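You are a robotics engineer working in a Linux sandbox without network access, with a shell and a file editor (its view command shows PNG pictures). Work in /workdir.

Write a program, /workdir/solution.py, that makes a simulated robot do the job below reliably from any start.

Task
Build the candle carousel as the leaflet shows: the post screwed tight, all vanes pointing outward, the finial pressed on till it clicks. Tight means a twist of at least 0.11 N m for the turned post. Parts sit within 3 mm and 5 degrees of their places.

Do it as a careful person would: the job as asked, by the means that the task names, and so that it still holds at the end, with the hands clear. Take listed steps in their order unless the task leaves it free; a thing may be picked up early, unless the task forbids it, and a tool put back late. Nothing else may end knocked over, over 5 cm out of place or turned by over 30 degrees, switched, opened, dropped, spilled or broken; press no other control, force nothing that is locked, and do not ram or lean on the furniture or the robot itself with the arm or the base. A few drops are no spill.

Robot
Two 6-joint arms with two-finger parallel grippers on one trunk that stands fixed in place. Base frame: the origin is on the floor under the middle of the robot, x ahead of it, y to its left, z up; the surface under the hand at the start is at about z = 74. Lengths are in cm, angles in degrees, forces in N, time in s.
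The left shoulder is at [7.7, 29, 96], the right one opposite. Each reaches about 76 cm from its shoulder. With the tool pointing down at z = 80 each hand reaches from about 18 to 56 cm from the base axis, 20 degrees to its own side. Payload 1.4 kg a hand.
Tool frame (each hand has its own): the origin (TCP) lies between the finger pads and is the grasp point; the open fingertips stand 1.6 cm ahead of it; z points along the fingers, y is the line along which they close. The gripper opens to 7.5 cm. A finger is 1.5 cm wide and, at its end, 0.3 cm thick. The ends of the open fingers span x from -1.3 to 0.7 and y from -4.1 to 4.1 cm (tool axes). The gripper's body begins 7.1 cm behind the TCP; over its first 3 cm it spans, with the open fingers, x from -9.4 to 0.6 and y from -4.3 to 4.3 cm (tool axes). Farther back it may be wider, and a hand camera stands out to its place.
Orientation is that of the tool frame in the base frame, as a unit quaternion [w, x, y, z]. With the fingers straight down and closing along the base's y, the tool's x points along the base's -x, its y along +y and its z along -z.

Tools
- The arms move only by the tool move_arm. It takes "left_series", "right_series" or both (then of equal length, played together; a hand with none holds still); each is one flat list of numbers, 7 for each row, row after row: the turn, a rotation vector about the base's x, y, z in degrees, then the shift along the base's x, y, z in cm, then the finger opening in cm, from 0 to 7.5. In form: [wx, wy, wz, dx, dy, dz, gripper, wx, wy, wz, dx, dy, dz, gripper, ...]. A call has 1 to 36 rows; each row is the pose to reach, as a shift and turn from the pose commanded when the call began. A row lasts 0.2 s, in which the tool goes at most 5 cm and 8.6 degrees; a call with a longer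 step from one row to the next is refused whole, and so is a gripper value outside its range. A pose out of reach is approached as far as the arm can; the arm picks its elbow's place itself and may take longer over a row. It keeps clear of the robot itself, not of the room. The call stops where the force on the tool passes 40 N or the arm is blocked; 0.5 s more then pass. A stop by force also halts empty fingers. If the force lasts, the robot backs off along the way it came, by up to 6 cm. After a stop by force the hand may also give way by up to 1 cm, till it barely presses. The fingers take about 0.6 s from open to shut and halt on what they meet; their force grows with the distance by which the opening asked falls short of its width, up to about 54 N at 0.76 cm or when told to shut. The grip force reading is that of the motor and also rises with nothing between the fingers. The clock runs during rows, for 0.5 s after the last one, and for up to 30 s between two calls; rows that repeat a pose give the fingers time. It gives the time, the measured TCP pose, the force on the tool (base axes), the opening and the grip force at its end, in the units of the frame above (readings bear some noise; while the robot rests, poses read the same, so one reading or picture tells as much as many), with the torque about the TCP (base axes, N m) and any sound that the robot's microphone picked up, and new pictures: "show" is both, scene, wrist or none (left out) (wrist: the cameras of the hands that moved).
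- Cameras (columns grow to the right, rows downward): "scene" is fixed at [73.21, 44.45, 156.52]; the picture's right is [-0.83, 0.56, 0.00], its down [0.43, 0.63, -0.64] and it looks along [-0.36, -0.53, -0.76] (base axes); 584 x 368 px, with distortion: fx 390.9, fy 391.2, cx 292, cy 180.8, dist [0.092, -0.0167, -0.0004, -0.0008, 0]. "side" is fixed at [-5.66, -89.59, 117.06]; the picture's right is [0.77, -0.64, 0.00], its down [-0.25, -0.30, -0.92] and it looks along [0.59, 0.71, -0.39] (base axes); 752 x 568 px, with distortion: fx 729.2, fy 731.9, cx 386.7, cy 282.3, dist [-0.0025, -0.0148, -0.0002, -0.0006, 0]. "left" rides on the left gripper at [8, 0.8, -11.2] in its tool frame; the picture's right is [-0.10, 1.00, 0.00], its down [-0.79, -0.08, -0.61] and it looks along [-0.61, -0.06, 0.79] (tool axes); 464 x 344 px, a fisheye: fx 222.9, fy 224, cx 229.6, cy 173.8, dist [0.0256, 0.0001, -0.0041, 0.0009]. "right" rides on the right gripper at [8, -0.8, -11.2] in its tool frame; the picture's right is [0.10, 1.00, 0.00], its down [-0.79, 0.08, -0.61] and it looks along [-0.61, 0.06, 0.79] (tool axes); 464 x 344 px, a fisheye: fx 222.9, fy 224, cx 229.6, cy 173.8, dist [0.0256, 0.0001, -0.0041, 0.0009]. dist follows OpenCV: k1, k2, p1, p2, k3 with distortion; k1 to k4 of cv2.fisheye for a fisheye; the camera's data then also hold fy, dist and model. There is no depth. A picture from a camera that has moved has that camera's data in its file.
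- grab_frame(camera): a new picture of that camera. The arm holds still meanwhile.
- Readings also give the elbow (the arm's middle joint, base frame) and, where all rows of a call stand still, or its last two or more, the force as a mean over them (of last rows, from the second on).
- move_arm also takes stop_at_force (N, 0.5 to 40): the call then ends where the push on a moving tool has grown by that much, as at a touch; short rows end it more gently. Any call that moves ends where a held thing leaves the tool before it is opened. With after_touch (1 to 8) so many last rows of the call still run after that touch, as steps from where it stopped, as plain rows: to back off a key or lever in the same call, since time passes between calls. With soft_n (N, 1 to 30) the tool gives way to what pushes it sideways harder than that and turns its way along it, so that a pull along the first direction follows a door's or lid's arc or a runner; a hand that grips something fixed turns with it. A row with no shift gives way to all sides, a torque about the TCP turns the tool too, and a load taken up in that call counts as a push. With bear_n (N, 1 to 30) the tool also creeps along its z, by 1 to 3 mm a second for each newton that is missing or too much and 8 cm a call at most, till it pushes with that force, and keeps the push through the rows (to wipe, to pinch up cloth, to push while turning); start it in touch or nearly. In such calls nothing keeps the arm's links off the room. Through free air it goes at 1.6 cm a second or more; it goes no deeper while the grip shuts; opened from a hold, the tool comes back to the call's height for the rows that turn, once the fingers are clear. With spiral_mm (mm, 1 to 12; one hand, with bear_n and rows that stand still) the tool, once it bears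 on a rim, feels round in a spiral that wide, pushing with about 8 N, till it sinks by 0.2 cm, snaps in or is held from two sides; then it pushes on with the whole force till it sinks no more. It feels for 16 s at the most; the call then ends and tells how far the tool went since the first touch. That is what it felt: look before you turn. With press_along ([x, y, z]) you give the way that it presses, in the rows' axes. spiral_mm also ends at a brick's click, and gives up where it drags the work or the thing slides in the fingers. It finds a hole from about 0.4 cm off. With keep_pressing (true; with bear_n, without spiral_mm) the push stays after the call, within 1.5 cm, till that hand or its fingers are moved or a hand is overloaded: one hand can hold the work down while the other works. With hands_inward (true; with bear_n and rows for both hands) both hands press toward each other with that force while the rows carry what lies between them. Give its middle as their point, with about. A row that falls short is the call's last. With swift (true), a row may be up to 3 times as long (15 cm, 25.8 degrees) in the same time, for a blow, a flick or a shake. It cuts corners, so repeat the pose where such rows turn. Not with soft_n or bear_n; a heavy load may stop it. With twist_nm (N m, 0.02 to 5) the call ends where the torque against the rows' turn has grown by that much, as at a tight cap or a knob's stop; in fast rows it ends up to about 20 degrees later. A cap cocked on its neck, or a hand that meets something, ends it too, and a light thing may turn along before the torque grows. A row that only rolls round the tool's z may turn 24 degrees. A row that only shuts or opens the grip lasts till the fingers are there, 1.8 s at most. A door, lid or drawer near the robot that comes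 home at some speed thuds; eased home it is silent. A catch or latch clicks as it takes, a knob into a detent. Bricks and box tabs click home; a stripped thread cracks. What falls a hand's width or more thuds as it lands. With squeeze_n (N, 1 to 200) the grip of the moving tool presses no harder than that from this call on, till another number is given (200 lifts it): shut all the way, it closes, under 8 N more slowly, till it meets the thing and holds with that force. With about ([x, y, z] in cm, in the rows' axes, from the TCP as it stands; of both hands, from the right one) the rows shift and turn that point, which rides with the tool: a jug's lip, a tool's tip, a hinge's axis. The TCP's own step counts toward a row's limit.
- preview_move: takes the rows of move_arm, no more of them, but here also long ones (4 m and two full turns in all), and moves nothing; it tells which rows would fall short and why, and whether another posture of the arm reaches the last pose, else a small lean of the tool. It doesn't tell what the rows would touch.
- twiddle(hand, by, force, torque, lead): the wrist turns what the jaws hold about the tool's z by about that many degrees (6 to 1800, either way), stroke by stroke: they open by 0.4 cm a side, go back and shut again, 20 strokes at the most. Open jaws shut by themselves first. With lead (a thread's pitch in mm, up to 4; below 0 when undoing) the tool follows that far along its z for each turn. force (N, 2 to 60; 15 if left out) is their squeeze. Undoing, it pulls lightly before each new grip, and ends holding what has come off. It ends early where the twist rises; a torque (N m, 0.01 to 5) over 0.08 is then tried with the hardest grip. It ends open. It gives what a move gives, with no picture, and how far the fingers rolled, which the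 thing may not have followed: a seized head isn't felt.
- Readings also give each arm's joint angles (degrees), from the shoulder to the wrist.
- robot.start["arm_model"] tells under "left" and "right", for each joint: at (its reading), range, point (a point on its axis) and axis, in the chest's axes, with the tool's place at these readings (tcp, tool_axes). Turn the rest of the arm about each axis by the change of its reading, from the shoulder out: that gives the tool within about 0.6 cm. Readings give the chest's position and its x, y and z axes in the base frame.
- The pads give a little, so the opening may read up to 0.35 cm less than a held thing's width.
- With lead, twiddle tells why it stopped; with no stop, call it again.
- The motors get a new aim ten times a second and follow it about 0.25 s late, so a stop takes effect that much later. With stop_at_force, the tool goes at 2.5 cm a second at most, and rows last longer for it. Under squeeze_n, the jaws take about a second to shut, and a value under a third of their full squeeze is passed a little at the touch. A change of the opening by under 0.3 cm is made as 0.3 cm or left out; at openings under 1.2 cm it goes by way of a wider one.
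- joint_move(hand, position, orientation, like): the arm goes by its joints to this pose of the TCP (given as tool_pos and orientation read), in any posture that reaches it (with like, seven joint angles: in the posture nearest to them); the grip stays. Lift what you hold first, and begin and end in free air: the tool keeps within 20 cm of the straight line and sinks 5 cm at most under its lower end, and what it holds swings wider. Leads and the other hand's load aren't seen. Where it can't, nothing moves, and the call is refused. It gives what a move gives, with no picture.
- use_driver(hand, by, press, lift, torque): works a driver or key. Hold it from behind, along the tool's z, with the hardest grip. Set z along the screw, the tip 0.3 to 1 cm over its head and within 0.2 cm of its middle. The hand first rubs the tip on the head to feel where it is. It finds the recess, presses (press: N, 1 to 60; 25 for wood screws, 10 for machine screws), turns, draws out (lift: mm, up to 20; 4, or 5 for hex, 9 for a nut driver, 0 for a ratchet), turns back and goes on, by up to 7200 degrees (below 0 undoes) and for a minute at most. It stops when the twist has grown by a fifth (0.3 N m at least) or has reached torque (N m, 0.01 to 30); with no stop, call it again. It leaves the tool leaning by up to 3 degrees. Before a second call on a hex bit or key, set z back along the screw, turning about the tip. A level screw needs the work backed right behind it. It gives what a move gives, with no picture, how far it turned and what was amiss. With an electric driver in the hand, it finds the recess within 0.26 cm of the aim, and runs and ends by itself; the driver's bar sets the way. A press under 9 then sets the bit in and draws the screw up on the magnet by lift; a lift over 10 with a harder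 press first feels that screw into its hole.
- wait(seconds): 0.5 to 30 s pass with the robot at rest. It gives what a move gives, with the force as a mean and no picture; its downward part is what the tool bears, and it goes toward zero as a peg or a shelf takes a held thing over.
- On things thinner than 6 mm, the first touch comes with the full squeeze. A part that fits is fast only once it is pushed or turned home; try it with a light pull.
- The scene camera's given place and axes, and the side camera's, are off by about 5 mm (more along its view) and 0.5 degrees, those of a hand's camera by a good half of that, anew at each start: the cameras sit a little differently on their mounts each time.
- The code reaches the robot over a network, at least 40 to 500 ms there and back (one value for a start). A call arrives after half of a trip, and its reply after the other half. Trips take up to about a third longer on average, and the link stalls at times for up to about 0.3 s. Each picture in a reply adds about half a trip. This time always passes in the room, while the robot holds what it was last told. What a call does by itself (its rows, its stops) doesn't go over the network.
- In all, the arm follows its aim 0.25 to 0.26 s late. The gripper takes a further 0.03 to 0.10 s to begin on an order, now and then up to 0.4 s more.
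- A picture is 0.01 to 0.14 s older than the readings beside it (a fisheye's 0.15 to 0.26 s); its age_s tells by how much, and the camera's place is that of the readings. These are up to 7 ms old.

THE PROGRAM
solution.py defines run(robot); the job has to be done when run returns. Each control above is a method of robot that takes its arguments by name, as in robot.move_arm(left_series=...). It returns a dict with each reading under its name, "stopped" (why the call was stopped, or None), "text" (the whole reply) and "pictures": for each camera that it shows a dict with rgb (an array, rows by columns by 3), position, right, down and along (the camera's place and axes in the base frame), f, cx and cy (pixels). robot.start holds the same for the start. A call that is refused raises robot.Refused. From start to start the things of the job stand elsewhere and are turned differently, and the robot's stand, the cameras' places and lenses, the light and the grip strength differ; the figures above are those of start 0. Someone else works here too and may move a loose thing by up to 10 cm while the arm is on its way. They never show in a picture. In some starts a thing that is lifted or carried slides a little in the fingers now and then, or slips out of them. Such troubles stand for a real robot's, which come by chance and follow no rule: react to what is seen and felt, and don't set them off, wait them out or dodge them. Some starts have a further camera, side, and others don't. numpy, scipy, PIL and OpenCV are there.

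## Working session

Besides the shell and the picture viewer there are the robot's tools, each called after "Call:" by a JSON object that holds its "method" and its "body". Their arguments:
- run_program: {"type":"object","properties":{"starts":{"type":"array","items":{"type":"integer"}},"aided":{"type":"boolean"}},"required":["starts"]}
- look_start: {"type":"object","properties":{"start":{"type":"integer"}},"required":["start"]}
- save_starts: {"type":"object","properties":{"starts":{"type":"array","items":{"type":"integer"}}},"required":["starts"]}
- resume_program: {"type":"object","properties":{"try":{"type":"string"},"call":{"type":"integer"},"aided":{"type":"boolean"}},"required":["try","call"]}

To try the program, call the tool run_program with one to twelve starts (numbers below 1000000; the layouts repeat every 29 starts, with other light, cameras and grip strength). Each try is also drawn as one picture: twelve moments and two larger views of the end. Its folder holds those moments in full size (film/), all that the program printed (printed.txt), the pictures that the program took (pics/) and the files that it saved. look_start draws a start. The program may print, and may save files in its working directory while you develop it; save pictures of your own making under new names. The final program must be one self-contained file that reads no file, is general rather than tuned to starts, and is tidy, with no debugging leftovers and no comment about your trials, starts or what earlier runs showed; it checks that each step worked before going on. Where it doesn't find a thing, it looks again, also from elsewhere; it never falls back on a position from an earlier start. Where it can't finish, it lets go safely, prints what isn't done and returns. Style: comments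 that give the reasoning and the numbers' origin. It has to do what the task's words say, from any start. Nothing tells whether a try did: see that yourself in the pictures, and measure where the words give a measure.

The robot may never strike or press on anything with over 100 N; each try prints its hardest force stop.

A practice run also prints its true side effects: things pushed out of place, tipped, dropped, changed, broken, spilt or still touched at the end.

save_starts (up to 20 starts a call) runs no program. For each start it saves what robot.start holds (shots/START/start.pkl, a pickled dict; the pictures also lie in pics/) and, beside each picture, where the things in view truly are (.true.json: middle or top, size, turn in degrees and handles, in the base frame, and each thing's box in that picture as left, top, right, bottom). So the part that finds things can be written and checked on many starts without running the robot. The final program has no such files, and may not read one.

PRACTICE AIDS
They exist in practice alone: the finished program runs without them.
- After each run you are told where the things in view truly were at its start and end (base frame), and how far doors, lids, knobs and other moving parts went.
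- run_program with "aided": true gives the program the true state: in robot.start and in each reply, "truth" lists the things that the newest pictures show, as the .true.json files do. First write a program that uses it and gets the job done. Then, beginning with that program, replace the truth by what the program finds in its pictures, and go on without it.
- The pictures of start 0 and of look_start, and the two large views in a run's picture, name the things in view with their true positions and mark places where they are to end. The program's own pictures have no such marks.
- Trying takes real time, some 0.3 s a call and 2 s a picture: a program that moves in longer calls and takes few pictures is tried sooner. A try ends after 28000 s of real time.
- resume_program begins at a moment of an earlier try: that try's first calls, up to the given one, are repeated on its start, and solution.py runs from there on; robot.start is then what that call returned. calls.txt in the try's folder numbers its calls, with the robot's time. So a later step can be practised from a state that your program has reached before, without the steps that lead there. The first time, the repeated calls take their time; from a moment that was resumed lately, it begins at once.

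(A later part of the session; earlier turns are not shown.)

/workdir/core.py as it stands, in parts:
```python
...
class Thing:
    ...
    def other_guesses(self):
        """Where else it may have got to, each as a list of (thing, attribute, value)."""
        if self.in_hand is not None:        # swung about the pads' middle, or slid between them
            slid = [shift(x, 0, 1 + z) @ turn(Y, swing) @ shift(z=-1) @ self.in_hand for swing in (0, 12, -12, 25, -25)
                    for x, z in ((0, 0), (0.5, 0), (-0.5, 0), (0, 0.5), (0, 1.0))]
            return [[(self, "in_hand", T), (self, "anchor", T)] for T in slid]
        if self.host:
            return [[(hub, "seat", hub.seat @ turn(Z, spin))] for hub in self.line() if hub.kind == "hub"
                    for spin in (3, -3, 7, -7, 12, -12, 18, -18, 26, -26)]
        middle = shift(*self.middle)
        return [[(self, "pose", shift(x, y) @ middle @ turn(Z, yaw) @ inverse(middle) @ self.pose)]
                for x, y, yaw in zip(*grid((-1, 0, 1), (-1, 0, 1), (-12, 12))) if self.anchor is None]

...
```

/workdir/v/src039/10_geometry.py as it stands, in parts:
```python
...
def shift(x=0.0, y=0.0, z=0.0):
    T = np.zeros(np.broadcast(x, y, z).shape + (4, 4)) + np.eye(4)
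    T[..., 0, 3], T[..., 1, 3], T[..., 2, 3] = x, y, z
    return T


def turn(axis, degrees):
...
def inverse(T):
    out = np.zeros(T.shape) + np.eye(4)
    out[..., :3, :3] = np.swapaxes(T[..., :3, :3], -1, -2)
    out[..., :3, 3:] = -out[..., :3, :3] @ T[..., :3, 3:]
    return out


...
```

View /workdir/v/a.png

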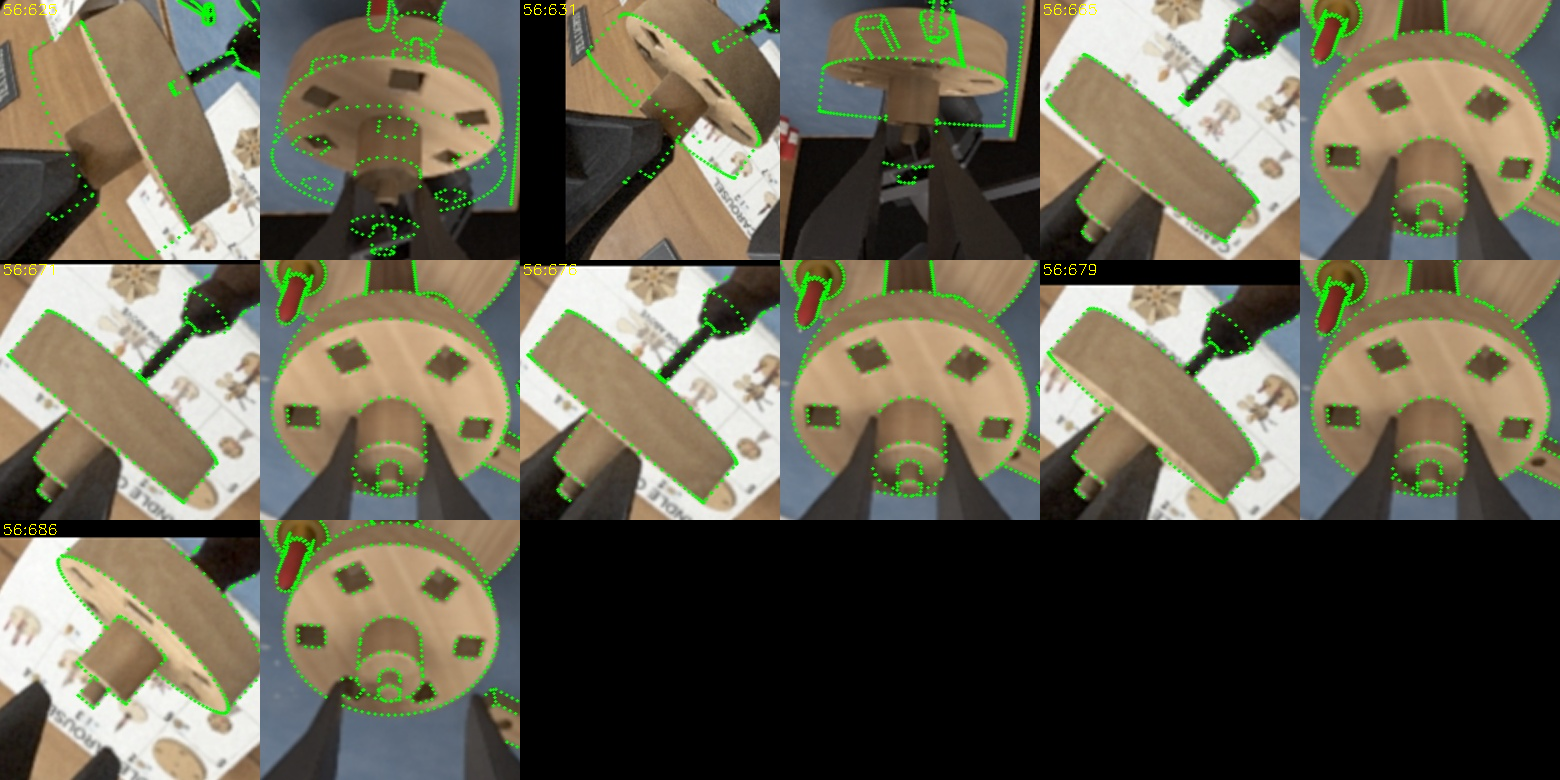

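```bash
cd /workdir && cat > /tmp/e.py <<'E'
import sys; sys.path.insert(0,'/workdir'); from ed import *
cut('40_shapes','''            slid = [shift(x, 0, 1 + z)''','''            return [[(self, "in_hand", T)''','''            sunk = np.outer((0.8, 1.3, 1.8), -(self.pose @ inverse(self.in_hand))[2, 0:3:2])
            slid = [shift(x, 0, 1 + z) @ turn(Y, swing) @ shift(z=-1) @ self.in_hand for swing in (0, 12, -12, 25, -25)
                    for x, z in ((0, 0), (0.5, 0), (-0.5, 0), (0, 0.5), (0, 1.0), *sunk)]
''')
sub('40_shapes','''# swung about the pads' middle, or slid between them''','''# swung about the pads' middle, and slid or sunk between them''')
E
python /tmp/e.py && grep -nE "trace|shot\(|save_step|said\(|\.share|miss =|reply =" src/*.py | cut -c1-150; sed -n 1,94p src/10_geometry.py
```

```text
src/55_search.py:225:                best.share = max(shares)
src/60_cell.py:72:            reply = self.note(self.robot.move_arm(**arm.series(aims[at:at + ROWS]), **options))
src/60_cell.py:75:                trace("STOP", arm.aim, arm.read, said(reply))
src/60_cell.py:92:                trace("renewed", aim, arm.read)
src/60_cell.py:106:        reply = self.send(arm, np.vstack([aims, aims[-1]]), **options)
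src/60_cell.py:109:        miss = path[-1] - arm.joints
src/60_cell.py:111:            miss = np.clip(miss, -0.6, 0.6) * (run > 0.8)
src/70_survey.py:155:            trace("found", len(found), [(t.kind, np.round(t.middle, 1), round(t.tilt)) for t in found[:3]], "missing", self.missi
src/80_hands.py:186:            trace("guessed", worst.kind, round(shares[worst], 2), round(worth), round(best[0]))
src/80_hands.py:204:        trace("look", " ".join(f"{t.kind} {shares[t] and round(shares[t], 2)} {np.round(t.pose[:3, 3] - before[t][0][:3, 3], 2)}" 
src/80_hands.py:207:                shot(self, t, 6)
src/80_hands.py:252:        miss = self.trim(arm, tool, FINGERTIP * UP, (2, 2, 2, 0.13, 0.13, 0.11), 3)
src/80_hands.py:254:        trace("closed", round(miss, 1), arm.gap, numbers(inverse(tool) @ arm.pose))
src/80_hands.py:271:        trace("pick", part.kind, arm.name, grasp, slew, np.round(part.middle, 1), round(angle((part.pose @ hold)[:3, 2], -UP)))
src/80_hands.py:335:        trace("put", part.kind, np.round(pose[:3, 3], 1), round(angle(pose[:3, 2], UP)), drop)
src/80_hands.py:345:        trace("down", numbers(inverse(pose) @ part.pose))
src/85_fit.py:35:        trace("watch", (other.pose @ other.camera)[:3, 3] - point)
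src/85_fit.py:45:        trace("off", off, numbers(inverse(host.pose @ seat) @ part.pose)[:3], "grip", numbers(part.in_hand @ inverse(part.anchor)))
src/85_fit.py:46:        shot(self, part, 3 if part.kind != "hub" else 5, moved(part.pose, tip_of(part)[None])[0])
src/85_fit.py:63:            trace("trim", self.trim(arm, tool(), tip[0], (1, 1, 1.5, 0.7 * within, 0.7 * within, 0.15), 3))
src/85_fit.py:101:            trace("dip", part.kind, lean.any(), off[2] < entry - 0.22 and norm(off[:2]) < 0.3 * max(entry - off[2], 1) ** 2)
src/85_fit.py:114:            reply = self.glide(arm, host.pose @ seat @ shift(z=deepest) @ inverse(part.in_hand), 0.05, learn=False, push=push)
src/85_fit.py:115:            trace("sink", push, numbers(inverse(host.pose @ seat) @ part.pose), reply[arm.name + "_ft_force"], said(reply))
src/85_fit.py:130:        trace("left", numbers(off)); shot(self, part, 3 if part.kind not in ("hub", "vane") else 5)
src/87_turn.py:22:        trace("spin", arm.name, steps, count, g)
src/87_turn.py:68:        trace("screw", arm.name, stroke[0], stroke[-1])
src/87_turn.py:82:                    trace("screw stop", stop)
src/87_turn.py:88:                trace("  turn", part[-1], twist, round(post.seat[2, 3], 2))
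src/87_turn.py:115:                    reply = self.glide(arm, shift(z=-0.2) @ tool, 0.05, learn=False, push=push)
src/87_turn.py:116:                    trace("press", push, reply[arm.name + "_ft_force"], numbers(inverse(tool) @ arm.pose), said(reply))
src/90_job.py:138:                trace("seated?", kind, round(share, 2), numbers(inverse(host.pose @ seat) @ part.pose))
src/90_job.py:154:            trace("inspect", [(t.kind, shares[t] and round(shares[t], 2)) for t in built])
src/90_job.py:283:                    save_step(self)
src/90_job.py:289:                trace_failure(self, error)
from contextlib import suppress
from functools import partial
from itertools import product

import cv2
import numpy as np
from scipy import ndimage
from scipy.sparse.csgraph import dijkstra
from scipy.spatial import ConvexHull, KDTree
from scipy.spatial.distance import cdist
from scipy.spatial.transform import Rotation

TABLE = 74.0    # height of the bench, from the task; the calibration refers the arms to it
X, Y, Z = range(3)
UP = np.array([0.0, 0.0, 1.0])


class Failed(Exception):
    """A step did not work; the caller looks again and retries, or gives up."""


class Stopped(Failed):
    """The robot ended a move early."""


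# ---------------------------------------------------------------------------------------------
# Poses: 4 x 4 matrices, in cm and degrees. Most helpers take whole stacks of them.
# ---------------------------------------------------------------------------------------------

def norm(v):
    return np.sqrt((v * v).sum(-1))


def unit(v):
    v = np.asarray(v, float)
    return v / (norm(v)[..., None] + 1e-12)


def shift(x=0.0, y=0.0, z=0.0):
    T = np.zeros(np.broadcast(x, y, z).shape + (4, 4)) + np.eye(4)
    T[..., 0, 3], T[..., 1, 3], T[..., 2, 3] = x, y, z
    return T


def turn(axis, degrees):
    a = np.radians(degrees)
    T = np.zeros(np.shape(a) + (4, 4)) + np.eye(4)
    i, j = (axis + 1) % 3, (axis + 2) % 3
    T[..., i, i] = T[..., j, j] = np.cos(a)
    T[..., j, i], T[..., i, j] = np.sin(a), -np.sin(a)
    return T


def frame(x, z, origin):
    """The pose with this z axis, and its x axis as near to x as can be."""
    z = unit(z)
    y = unit(np.cross(z, x))
    T = shift(*np.moveaxis(origin + 0 * y, -1, 0))
    T[..., :3, 0], T[..., :3, 1], T[..., :3, 2] = np.cross(y, z), y, z
    return T


def inverse(T):
    out = np.zeros(T.shape) + np.eye(4)
    out[..., :3, :3] = np.swapaxes(T[..., :3, :3], -1, -2)
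    out[..., :3, 3:] = -out[..., :3, :3] @ T[..., :3, 3:]
    return out


def moved(T, points):
    return points @ np.swapaxes(T[..., :3, :3], -1, -2) + T[..., None, :3, 3]


def motion(step):
    """Six numbers (rotation vector in degrees, shift) as a pose."""
    step = np.asarray(step, float)
    T = shift(step[..., 3], step[..., 4], step[..., 5])
    T[..., :3, :3] = Rotation.from_rotvec(np.radians(step[..., :3])).as_matrix()
    return T


def numbers(T):
    """The inverse of motion()."""
    return np.concatenate([np.degrees(Rotation.from_matrix(T[..., :3, :3]).as_rotvec()), T[..., :3, 3]], -1)


def between(A, B, count):
    """Poses on the straight way from A to B, without A."""
    return A @ motion(np.linspace(0, 1, count + 1)[1:, None] * numbers(inverse(A) @ B))


def angle(a, b):
    return np.degrees(np.arccos(np.clip((unit(a) * unit(b)).sum(-1), -1, 1)))
```

```bash
cd /workdir && sed -n 75,280p src/50_vision.py; cat src/55_search.py
```

```text
        outer = (a * b < 0) & (shape.sharp != RIM)
        k = np.flatnonzero(outer | ((shape.sharp == CREASE) & (a > 0.1) & (b > 0.1)) | ((shape.sharp == RIM) & (a > 0.3)))
        P = moved(A, shape.points[k] + 0.04 * sight[k])
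        uv = self.project(P)
        keep = self.framed(P, uv)
        keep[keep] = ~self.robot.hide(P[keep], np.zeros(3))
        keep[keep] = ~scene.hide(moved(self.pose, P[keep]), self.pose[:3, 3])
        k, P, uv = k[keep], P[keep], uv[keep]
        along = unit(self.project(P + 0.02 * shape.along[k] @ A[:3, :3].T) - uv)
        normal = np.c_[along[:, 1], -along[:, 0]]
        outward = self.project(P + 0.02 * unit(shape.face[k] + shape.other_face[k]) @ A[:3, :3].T) - uv
        return P, uv, normal * np.where((normal * outward).sum(1) < 0, -1, 1)[:, None], outer[k]

    def edges(self, uv, normal, outer, reach, red=False):
        """How far along each normal the picture's edge lies, and how clear it is (0 to 1).

        Beyond 3 pixels the nearest edge is often a wrong one, so the outline is first shifted as a
        whole to where it meets most."""
        steps = np.arange(-reach - 2, reach + 3)
        line = uv[:, None] + normal[:, None] * steps[:, None]
        aside = 0.8 * np.c_[normal[:, 1], -normal[:, 0]][:, None]
        a, b = self.sample(line + aside), self.sample(line - aside)
        colour = (a + b) / 2
        step = norm(colour[:, 2:] - colour[:, :-2])
        clear = np.maximum(step - norm(a - b)[:, 1:-1] - 3, 0)[:, 1:-1]
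        clear = clear / (clear + 10) * ~(outer[:, None] & is_mat(colour[:, :-4]) & is_mat(colour[:, 1:-3]))
        if red:     # nothing else is red, so a taper's outline can be told from all edges near it
            inside, outside = redness(colour[:, :-4]), redness(colour[:, 4:])
            clear = np.maximum(clear, 0.5) * np.clip((inside - np.maximum(outside, 0.2) - 0.04) / 0.08, 0, 1) * outer[:, None]
            step = np.maximum(redness(colour[:, :-2]) - redness(colour[:, 2:]), 0) * step
        steps, rows, expected = steps[2:-2], np.arange(len(uv)), np.zeros(len(uv))
        if reach > 3:
            moves = np.stack(grid(steps, steps), -1)
            moves = moves[norm(moves) <= reach]
            met = clear[rows, np.rint(moves @ normal.T).astype(int) + reach].mean(1)
            expected = normal @ moves[np.argmax(met * (1 - 0.25 * (norm(moves) / reach) ** 2))]
        peak = (step[:, 1:-1] >= step[:, :-2]) & (step[:, 1:-1] >= step[:, 2:])
        score = clear * peak * np.exp(-0.5 * ((steps - expected[:, None]) / min(2.0, reach / 2)) ** 2)
        k = score.argmax(1)
        before, at, after = step[rows, k], step[rows, k + 1], step[rows, k + 2]
        offset = steps[k] + np.clip(0.5 * (before - after) / np.minimum(before - 2 * at + after, -1e-6), -0.5, 0.5)
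        agrees = 1 / (1 + ((offset - expected) / min(2.0, reach / 2.5)) ** 2) ** 2
        return offset, (clear * peak)[rows, k], agrees

    def slopes(self, P, normal):
        """Pixels along the normals for each cm that the points move (camera frame)."""
        uv = self.project(P)
        return np.stack([((self.project(P + 1e-3 * e) - uv) * normal).sum(1) * 1e3 for e in np.eye(3)], 1)


def warmth(rgb):
    return (rgb[..., 0] - rgb[..., 2]) / (rgb[..., 0] + rgb[..., 2] + 15)


def is_mat(rgb):
    """The bench's mat is blue and all the parts are warm; this holds in shade and under a colour cast."""
    return warmth(rgb) < -0.06


def redness(rgb):
    """About 0.5 on a taper, and 0.2 at most on wood and brass."""
    return (rgb[..., 0] - rgb[..., 1]) / (rgb[..., 0] + rgb[..., 1] + 6)


def twist_slopes(F, points, slopes):
    """How the edges move for a small motion() in the frame F."""
    local = slopes @ F[:3, :3]
    return np.c_[np.radians(np.cross(moved(inverse(F), points), local)), local]


def support(views, thing, scene):
    """The share of a thing's visible edges that the pictures bear out, and how many there are."""
    found = total = 0
    for view in views:
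        _, uv, normal, outer = view.outline(thing, scene)
        if len(uv):
            offset, clear, _ = view.edges(uv, normal, outer, 2, thing.kind == "taper")
            weight = np.where(outer, 1.0, 0.4)      # a crease shows only in a favourable light
            found += (weight * np.minimum(clear * 2.5, 1) * np.exp(-0.5 * (offset / 0.9) ** 2)).sum()
            total += weight.sum()
    return found / max(total, 1e-9), total


def adjust(views, doubts, things, reaches, landmarks=(), beliefs=None, camera_doubt=CAMERA_DOUBT):
    """Fit the poses of the things in doubts, and the cameras' own, to the pictures' edges.

    doubts gives each such thing's six spreads; landmarks count as known; things may hide others.
    With beliefs, {arm: (mean, information)}, the arms' errors are fitted too; with no camera_doubt
    the cameras stay as they are. Each of the reaches is one round's search range in pixels."""
    free, arms = list(doubts), list(beliefs or ())
    first = 6 * (len(views) + len(free))
    holder = {view.arm.held: k for k, view in enumerate(views) if view.arm.held is not None}
    # A held thing moves in the tool's frame, a fitted one in its host's, any other in the room's.
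    kept_as = {t: "in_hand" if t in holder else "seat" if t.host else "pose" for t in free}
    start = {t: getattr(t, kept_as[t]) if t.anchor is None else t.anchor for t in free}
    pivot = {t: np.eye(4) if t in holder else shift(*moved(start[t], t.shape.middle[None])[0]) for t in free}
    state = np.reshape([numbers(inverse(pivot[t]) @ getattr(t, kept_as[t]) @ inverse(start[t]) @ pivot[t])
                        for t in free], (-1, 6))

    def place():
        for view in views:
            view.place()
        for t, x in zip(free, state):
            setattr(t, kept_as[t], pivot[t] @ motion(x) @ inverse(pivot[t]) @ start[t])
        for t, k in holder.items():
            t.pose = views[k].pose @ inverse(views[k].arm.camera) @ t.in_hand
        carry_along(things)

    place()
    for reach in reaches:
        H = np.zeros((first + 30 * len(arms),) * 2)
        g = np.zeros(len(H))
        scene = Solids.join(t.solids() for t in things)
        for k, view in enumerate(views):
            own = 6 * k + np.arange(6)
            if view.arm in arms:
                nudged = view.fix @ view.arm.camera_for(view.read, view.play, view.arm.errors + 1e-3 * np.eye(30))
                chain = numbers(inverse(view.model) @ nudged).T * 1e3
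            outlines = {t: view.outline(t, scene) for t in free + list(landmarks)
                        if t.shape.size > 6 or angle(t.middle - view.pose[:3, 3], view.pose[:3, 2]) < 75}
            for t, (P, uv, normal, outer) in outlines.items():
                if len(P) < 6:
                    continue
                offset, clear, agrees = view.edges(uv, normal, outer, reach, t.kind == "taper")
                # Half a pixel of noise; neighbours along an edge err alike, so many count as few.
                weight = clear * agrees * min(1, (80 if t.shape.size > 8 else 40) / len(P)) / 0.5 ** 2
                for rival in (r for r in outlines if (r in holder) != (t in holder) and len(outlines[r][0])):
                    # Where a held part's edge runs close by another, the two are easily mixed up.
                    close = (cdist(uv, outlines[rival][1]) < 4.5) & (np.abs(normal @ outlines[rival][2].T) > 0.8)
                    weight[close.any(1)] *= 0.05
                points, slopes = moved(view.pose, P), view.slopes(P, normal) @ view.pose[:3, :3].T
                blocks = [(own, -twist_slopes(view.pose, points, slopes))]
                if view.arm in arms:
                    blocks.append((first + 30 * arms.index(view.arm) + np.arange(30), blocks[0][1] @ chain))
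                if t in holder:
                    blocks.append((6 * holder[t] + np.arange(6), twist_slopes(views[holder[t]].pose, points, slopes)))
                for mover in (m for m in t.line() if m in doubts):
                    F = mover.pose @ inverse(getattr(mover, kept_as[mover])) @ pivot[mover]
                    blocks.append((6 * (len(views) + free.index(mover)) + np.arange(6), twist_slopes(F, points, slopes)))
                index, J = np.concatenate([b[0] for b in blocks]), np.hstack([b[1] for b in blocks])
                # Blur and light swell or shrink an outline by some 0.4 pixels, which says nothing of
                # the distance; so that share of the misfit is taken out.
                swell = weight * outer / np.sqrt(weight @ outer + 0.4 ** -2)
                np.add.at(H, np.ix_(index, index), J.T @ (J * weight[:, None]) - np.outer(swell @ J, swell @ J))
                np.add.at(g, index, J.T @ (weight * offset - swell * (swell @ offset)))
        now = np.concatenate([view.slip for view in views] + list(state))
        if camera_doubt is None:
            now[:6 * len(views)] = 0
        spreads = [np.full(6, 1e-5) if camera_doubt is None else camera_doubt] * len(views)
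        firm = np.concatenate(spreads + [doubts[t] for t in free]) ** -2.0
        firm /= 1 + (now ** 2 * firm) / 16      # a belief that proves far off is given up by degrees
        H[np.arange(first), np.arange(first)] += firm
        g[:first] -= firm * now
        for k, arm in enumerate(arms):
            part = slice(first + 30 * k, first + 30 * k + 30)
            H[part, part] += beliefs[arm][1]
            g[part] -= beliefs[arm][1] @ (arm.errors - beliefs[arm][0])
        step = np.linalg.solve(H, g)
        for k, view in enumerate(views):
            view.slip = view.slip + step[6 * k:6 * k + 6]
        state += step[6 * len(views):first].reshape(len(free), 6)
        for k, arm in enumerate(arms):
            arm.errors = arm.errors + step[first + 30 * k:first + 30 * k + 30]
        place()


def seat_from_fingers(views):
    """How the camera sits on its hand, from the outline of the dark fingers in its pictures.

    Returns a belief about the arm's errors, as a mean and an information matrix."""
    outer = [(0.63, 0.17, 1.51), (0.63, 0.67, -1.27), (0.63, 2.13, -4.8)]
    inner = [(-0.69, 0, 1.51), (-1.84, 0, 0.23), (-4.03, 0, -3.2)]
    lines = [(*pair, 10, (0, 1, 0)) for pair in zip(outer, outer[1:])] + [((0.56, 0.05, 1.51), (0.56, 0.2, 1.51), 3, UP)]
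    lines += [(*pair, 9, (-1, 0, 0)) for pair in zip(inner, inner[1:])]
    model = np.array([(np.add(a, part * np.subtract(b, a)), unit(np.subtract(b, a)), out)
                      for a, b, count, out in lines for part in (np.arange(count) + 0.5) / count])
    seat, prior = np.zeros(6), np.diag(ERROR_SPREAD[SEAT] ** -2.0)
    for reach in (18, 18, 18, 18, 8, 8, 8, 4, 4, 4):
        H, g = prior.copy(), -prior @ seat
        for view in views:
            edge = model + np.array([[0, view.gap / 2, 0], [0, 0, 0], [0, 0, 0]])
            edge = np.vstack([edge, edge * [1, -1, 1]])
            A = inverse(view.arm.mount @ motion(seat))
            P = moved(A, edge[:, 0])
            uv = view.project(P)
            along, out = (view.project(P + 0.02 * edge[:, k] @ A[:3, :3].T) - uv for k in (1, 2))
            normal = unit(np.c_[along[:, 1], -along[:, 0]])
            normal *= np.sign((normal * out).sum(1))[:, None]
            steps, rows = np.arange(-reach, reach + 1), np.arange(len(P))
            colour = view.sample(uv[:, None] + normal[:, None] * np.arange(-reach - 4, reach + 5)[:, None])
            light, tinted = colour.max(2), np.ptp(colour, axis=2) > 14
            rise = light[:, 2:] - light[:, :-2]
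            fits = (rise[:, 3:-3] >= np.maximum(rise[:, 2:-4], rise[:, 4:-2])) & ~tinted[:, :-8] & tinted[:, 8:]
            score = (fits & (light[:, :-8] < 100)) * np.clip(rise[:, 3:-3], 0, 40) * np.exp(-(steps / reach) ** 2 * 1.5)
            k = score.argmax(1)
            before, at, after = rise[rows, k + 2], rise[rows, k + 3], rise[rows, k + 4]
            offset = steps[k] + np.clip(0.5 * (before - after) / np.minimum(before - 2 * at + after, -1e-6), -0.5, 0.5)
            weight = (score.max(1) > 0) * np.clip((at - 8) / 15, 0, 1) / (1 + (offset * 3 / reach) ** 2) ** 2
            weight /= 0.3 ** 2 * len(views)
            J = -twist_slopes(np.eye(4), P, view.slopes(P, normal))
            H += J.T @ (J * weight[:, None])
            g += J.T @ (weight * offset)
        seat += np.linalg.solve(H, g)
    mean, information = USUAL_ERRORS.copy(), np.diag(ERROR_SPREAD ** -2.0)
    mean[SEAT], information[SEAT, SEAT] = seat, H
    return mean, information


# ---------------------------------------------------------------------------------------------
# Finding loose parts: carve away all that shows mat, then try the shapes in what is left.
# ---------------------------------------------------------------------------------------------

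def attitudes(kind, usual):
    """The usual ways for a part to rest, or all ways to lean; so dense that an end is under 1 cm off."""
    if kind == "base" or usual:
        stands = np.eye(4)[None][:kind in ("base", "hub", "socket", "finial")]
        return np.concatenate([stands] + ([turn(Z, np.arange(0, 360, 5)) @ LIES[kind]] if kind in LIES else []))
    if kind == "vane":
        yaw, pitch, roll = grid(np.arange(0, 360, 10), np.arange(-38, 33, 10), np.arange(-82, 270, 20))
        return turn(Z, yaw) @ turn(Y, pitch) @ turn(X, roll)
    if kind == "post":
        yaw, tilt = grid(np.arange(0, 360, 5), np.arange(70, 111, 5))
    else:
        yaw, tilt = grid(np.arange(0, 360, 15), np.arange(10, 171, 10))
    return turn(Z, yaw) @ turn(Y, tilt)


class Carving:
    """The layer over the bench in small cubes, each with how far at least it is from any thing."""
    STEP = 0.4

    def __init__(self, views, bench, low, high):
        self.views, self.bench = views, bench
        self.low = np.array([low[0], low[1], TABLE - 0.6])
        axes = [np.arange(a, b, self.STEP) for a, b in zip(self.low, (high[0], high[1], TABLE + 7.5))]
        self.size = np.array([len(a) for a in axes])
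        # One picture may err, as at a glint, so the second largest distance counts.
        largest, self.far = np.zeros((2, self.size.prod()), np.float32)
        looks = np.zeros(len(largest), int)
        for view in views:
            distances = view.open_mat()
            undecided = np.flatnonzero(self.far < 0.9)
            for k in np.array_split(undecided, 1 + len(undecided) // 100000):
                P = moved(inverse(view.pose), self.points(k))
                uv = view.project(P)
                seen = view.framed(P, uv)
                k, (u, v) = k[seen], np.rint(uv[seen]).astype(int).T
                far = np.maximum(distances[v, u] - 1.5, 0) * norm(P[seen]) / view.focal[0]
                self.far[k] = np.maximum(self.far[k], np.minimum(largest[k], far))
                largest[k] = np.maximum(largest[k], far)
                looks[k] += 1
        self.far = np.maximum(self.far, largest / 2)
        self.far.reshape(self.size)[axes[0] > bench.pose[0, 3] + 1.5, :, 0] = 9     # under the bench top
        self.solid = np.exp(-(self.far / 0.3) ** 2)
        self.known = np.zeros(len(self.far), bool)
        # Seeds are cubes that stand against the mat in some picture, and that no known thing explains.
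        self.seeds = np.flatnonzero((self.far < 0.1) & (looks >= 2))
        over = moved(inverse(bench.pose), self.points(self.seeds))
        self.seeds = self.seeds[(over[:, 0] > -1) & (np.abs(over[:, 1]) < BENCH_HALF_WIDTH - 1) & (over[:, 2] > 0.3)
                                & (bench.furniture().clearance(spheres(self.points(self.seeds))[:, None]) > 0.6)]
        self.odd = []
        for view in views:
            ground = self.ground(self.seeds, view)
            x, y, _ = moved(inverse(bench.pose), ground).T
            odd = (x > 0.5) & (x < BENCH_DEPTH - 8) & (np.abs(y) < BENCH_HALF_WIDTH - 1.5)
            odd[odd] = view.colours(ground[odd])[1]
            self.odd.append(odd)
        self.explain(Solids.join([bench.solids(), bench.furniture().grown(0.8)]))

    def points(self, index):
        return self.low + self.STEP * np.stack(np.unravel_index(index, self.size), -1)

    def index(self, points):
        cell = np.rint((points - self.low) / self.STEP).astype(int)
        return np.ravel_multi_index(np.moveaxis(cell, -1, 0), self.size, mode="clip")

    def ground(self, index, view):
        """Where a view's rays through these cubes meet the bench top."""
        points, eye = self.points(index), view.pose[:3, 3]
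        return eye + (points - eye) * ((eye[2] - TABLE - 0.05) / np.maximum(eye[2] - points[:, 2], 0.1))[:, None]

    def explain(self, solids):
        """Take note of something that is known to be there."""
        self.known[self.seeds[solids.clearance(spheres(self.points(self.seeds))[:, None]) < -0.1]] = True
        for view, odd in zip(self.views, self.odd):
            odd[odd] = ~solids.grown(0.35).hide(self.ground(self.seeds[odd], view), view.pose[:3, 3])

    def unexplained(self):
        return self.points(self.seeds[np.sum(self.odd, 0) >= 2])

    def guesses(self, kind, count, usual):
        """The likeliest poses of such a part: its skin in what is left, its halo in what is gone."""
        shape, poses, seeds = SHAPES[kind], attitudes(kind, usual), self.unexplained()
        if not len(poses) or not len(seeds):
            return []
        poses[:, :3, 3] = -poses[:, :3, :3] @ shape.middle
        marks, halo = moved(poses, shape.marks), moved(poses, shape.halo)
        fits, odd, found = np.where(self.known, 0, self.solid), np.zeros(self.size), []
        odd.flat[self.seeds] = np.minimum(np.sum(self.odd, 0) / 4, 1)
        explains = fits * (0.4 + 0.6 * ndimage.maximum_filter(odd, 3).ravel())
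        for at in range(0, len(poses), 25):
            lift = seeds[:, 2] - TABLE + marks[at:at + 25, :, 2].min(1)[:, None]
            sunk = 1.1 if kind == "post" and not usual else 0.35      # its foot may hang over the bench's edge
            i, j = np.nonzero((lift > -sunk) & (lift < (0.35 if usual else 2.4)))
            i += at
            for mark in range(8):
                keep = self.far[self.index(seeds[j] + marks[i, mark])] < 0.7
                i, j = i[keep], j[keep]
            i, j = (a[::1 + len(i) // 3000] for a in (i, j))
            score = (explains[self.index(seeds[j, None] + marks[i])].mean(1)
                     - 0.6 * fits[self.index(seeds[j, None] + halo[i])].mean(1))
            found.append(np.c_[score, i, j][np.argsort(-score)[:1500]])
        found = np.vstack(found)
        i, j = found[np.argsort(-found[:, 0])[:40000], 1:].astype(int).T
        poses = shift(*seeds[j].T) @ poses[i]
        ends = moved(poses, shape.marks[:6] if kind == "vane" else np.outer([0, 2], shape.middle))
        out = []
        while len(poses) and len(out) < count:
            out.append(poses[0])
            other = norm(ends - ends[0]).max(1) > 1.6
            poses, ends = poses[other], ends[other]
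        return out

    def allows(self, thing):
        marks = moved(thing.pose, thing.shape.marks)
        inside = ((marks > self.low) & (marks < self.low + self.STEP * self.size)).all(1)
        return inside.any() and np.mean(self.far[self.index(marks[inside])] < 0.6) > 0.85


def tells_of(ray):
    """What a look along a ray tells of a point's place, as an information matrix; 1 from 20 cm."""
    return (np.eye(3) - unit(ray)[..., None] * unit(ray)[..., None, :]) / (norm(ray)[..., None, None] / 20) ** 2


def telling_views(views, thing, scene, count):
    """Those views that see the thing largest and from the most different sides."""
    points, tells = moved(thing.pose, thing.shape.marks[:12]), []
    for view in views:
        eye = view.pose[:3, 3]
        share = (view.colours(points)[1] & ~scene.hide(points, eye)).mean()
        tells.append(share * tells_of(thing.middle - eye))
    tells, known, chosen = np.array(tells), 0.04 * np.eye(3), []
    for _ in range(count):
        k = np.argmax(np.linalg.det(known + tells))
        if tells[k].any():
            chosen.append(views[k])
        known, tells[k] = known + tells[k], 0
    return chosen


def turn_to_holes(views, thing):
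    """Turn a base or hub about its axis till its holes lie on the darkest spots."""
    holes = BASE_HOLES if thing.kind == "base" else HUB_HOLES
    yaws = np.arange(0, 360 / len(holes), 2.0)
    points = (thing.pose @ turn(Z, yaws)[:, None] @ holes)[..., :3, 3]
    dark = np.zeros(len(yaws))
    for view in views:
        rgb, seen = view.colours(points.reshape(-1, 3))
        if seen.any():
            light = rgb[:, 0] / max(np.median(rgb[seen, 0]), 1)
            dark += (seen * np.clip(1 - light, 0, 0.6)).reshape(len(yaws), -1).sum(1)
    thing.pose = thing.pose @ turn(Z, yaws[np.argmax(ndimage.uniform_filter1d(dark, 3, mode="wrap"))])


def settle(views, thing, others):
    """Fit a guess to the pictures. Returns the share of its edges that they bear out."""
    scene = Solids.join(t.solids() for t in others)
    views = telling_views(views, thing, scene, 6)
    if len(views) < 2:
        return 0.0
    things = others + [thing]
    upright = thing.tilt < 1 and thing.pose[2, 3] < TABLE + 0.36
    adjust(views, {thing: 2 * (STANDING if upright else LYING)}, things, [8, 6, 4, 3], camera_doubt=None)
    if upright or thing.kind in ("base", "hub") and thing.tilt < 4 and abs(thing.pose[2, 3] - TABLE) < 0.3:
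        thing.pose = frame(thing.pose[:3, 0], UP, np.r_[thing.pose[:2, 3], TABLE])
        if thing.kind in ("base", "hub"):
            turn_to_holes(views, thing)
        adjust(views, {thing: STANDING}, things, [4, 3, 2], camera_doubt=None)
    share, count = support(views, thing, Solids.join([scene, thing.solids()]))
    if thing.kind == "vane":    # the blade looks alike both ways round; the peg's place must not show mat
        peg = [view.colours(moved(thing.pose, box((0,), (0,), (-0.5, -1.0)))) for view in views]
        share -= 0.4 * np.mean([is_mat(rgb) & seen for rgb, seen in peg])
    return share * min(1, count / 60)


def overlaps(thing, others):
    """Whether a guess lies for a good part inside something known."""
    gaps = Solids.join(t.solids() for t in others).clearance(spheres(moved(thing.pose, thing.shape.marks))[:, None])
    return np.mean(gaps < 0.2) > 0.45 or np.mean(gaps < 0.6) > 0.65


def can_rest(thing, bench, others, seats):
    """Whether a part could be where it was fitted: in a rack's seat, or on something and in nothing."""
    if any(norm(thing.pose[:3, 3] - seat[:3, 3]) < 0.7 for seat in seats):
        return True
    points = moved(thing.pose, thing.shape.marks)
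    gap = Solids.join(t.solids() for t in [bench] + others).clearance(spheres(points))
    return -0.5 < min(gap, bench.height_of(thing)) < 0.7 and bench.furniture().clearance(spheres(points)) > -0.5


def find_parts(views, bench, known, low, high, least):
    """The parts that are not among the known ones, as far as these views show them between two corners
    and bear out the least share of their edges. Also returns places where something more may be."""
    carving, found, doubtful = Carving(views, bench, low, high), [], []
    for thing in known:
        carving.explain(thing.solids())
    seats = {"taper": bench.pose @ TAPER_RACK_SEATS, "vane": bench.pose @ VANE_RACK_HOLES @ DROOP,
             "socket": bench.pose @ SOCKET_RACK_HOLES @ shift(z=-DISH)}
    # A blade turned over, or a taper or post turned end over end, looks much the same.
    twins = {"vane": BLADE @ turn(X, 180) @ inverse(BLADE), "taper": shift(z=6.3) @ turn(X, 180),
             "post": shift(z=POST_TIP) @ turn(X, 180)}

    def missing(kind):
        return COUNTS[kind] - sum(t.kind == kind for t in known + found)

    def take(thing):
        found.append(thing)
        carving.explain(thing.solids())

    for usual in (True, False):
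        for kind in filter(missing, COUNTS):
            for pose in list(seats.get(kind, ())) * usual + carving.guesses(kind, 3 * missing(kind) + 5, usual):
                tries = [Thing(kind, pose)]
                if not missing(kind) or overlaps(tries[0], known + found) or not carving.allows(tries[0]):
                    continue
                shares = [settle(views, tries[0], [bench] + known + found)]
                while kind in twins and len(tries) < 3 and shares[-1] == max(shares) > 0.25 and shares[-1] < 0.8:
                    tries.append(Thing(kind, tries[-1].pose @ twins[kind]))
                    shares.append(settle(views, tries[-1], [bench] + known + found))
                best = tries[np.argmax(shares)]
                best.share = max(shares)
                if not overlaps(best, known + found) and can_rest(best, bench, known + found, seats.get(kind, ())):
                    take(best) if max(shares) > 0.66 else doubtful.append((max(shares), best))
    hints = []
    for share, thing in sorted(doubtful, key=lambda pair: -pair[0]):
        if missing(thing.kind) and not overlaps(thing, known + found):
            take(thing) if share > least else hints.append(thing)
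    return found, [t.middle for t in hints if missing(t.kind) and not overlaps(t, known + found)]
```

```bash
cd /workdir && cat build.sh && wc -l src/*.py dev/*.py
```

```text
#!/bin/bash
# usage: build.sh [devfile]  -> core.py (all of src), solution.py (core + devfile)
cd /workdir; cat src/*.py > core.py; cp core.py solution.py
if [ -n "$1" ]; then cat dev/common.py >> solution.py; cat dev/$1.py >> solution.py; fi
python3 -c "import ast;ast.parse(open('solution.py').read())"
cat core.py dev/common.py > lab.py
   201 src/10_geometry.py
   128 src/20_kinematics.py
   132 src/30_arm.py
   212 src/40_shapes.py
   280 src/50_vision.py
   232 src/55_search.py
   297 src/60_cell.py
   177 src/70_survey.py
   135 src/75_grasps.py
   375 src/80_hands.py
   135 src/85_fit.py
   120 src/87_turn.py
   318 src/90_job.py
    11 dev/a1.py
    11 dev/a2.py
    34 dev/a3.py
    18 dev/a4.py
    32 dev/a5.py
    17 dev/a6.py
    10 dev/a7.py
     7 dev/a8.py
   124 dev/common.py
     3 dev/full.py
    17 dev/p1.py
    31 dev/servo.py
    34 dev/slant.py
    33 dev/spiral.py
     7 dev/survey.py
  3131 total
```

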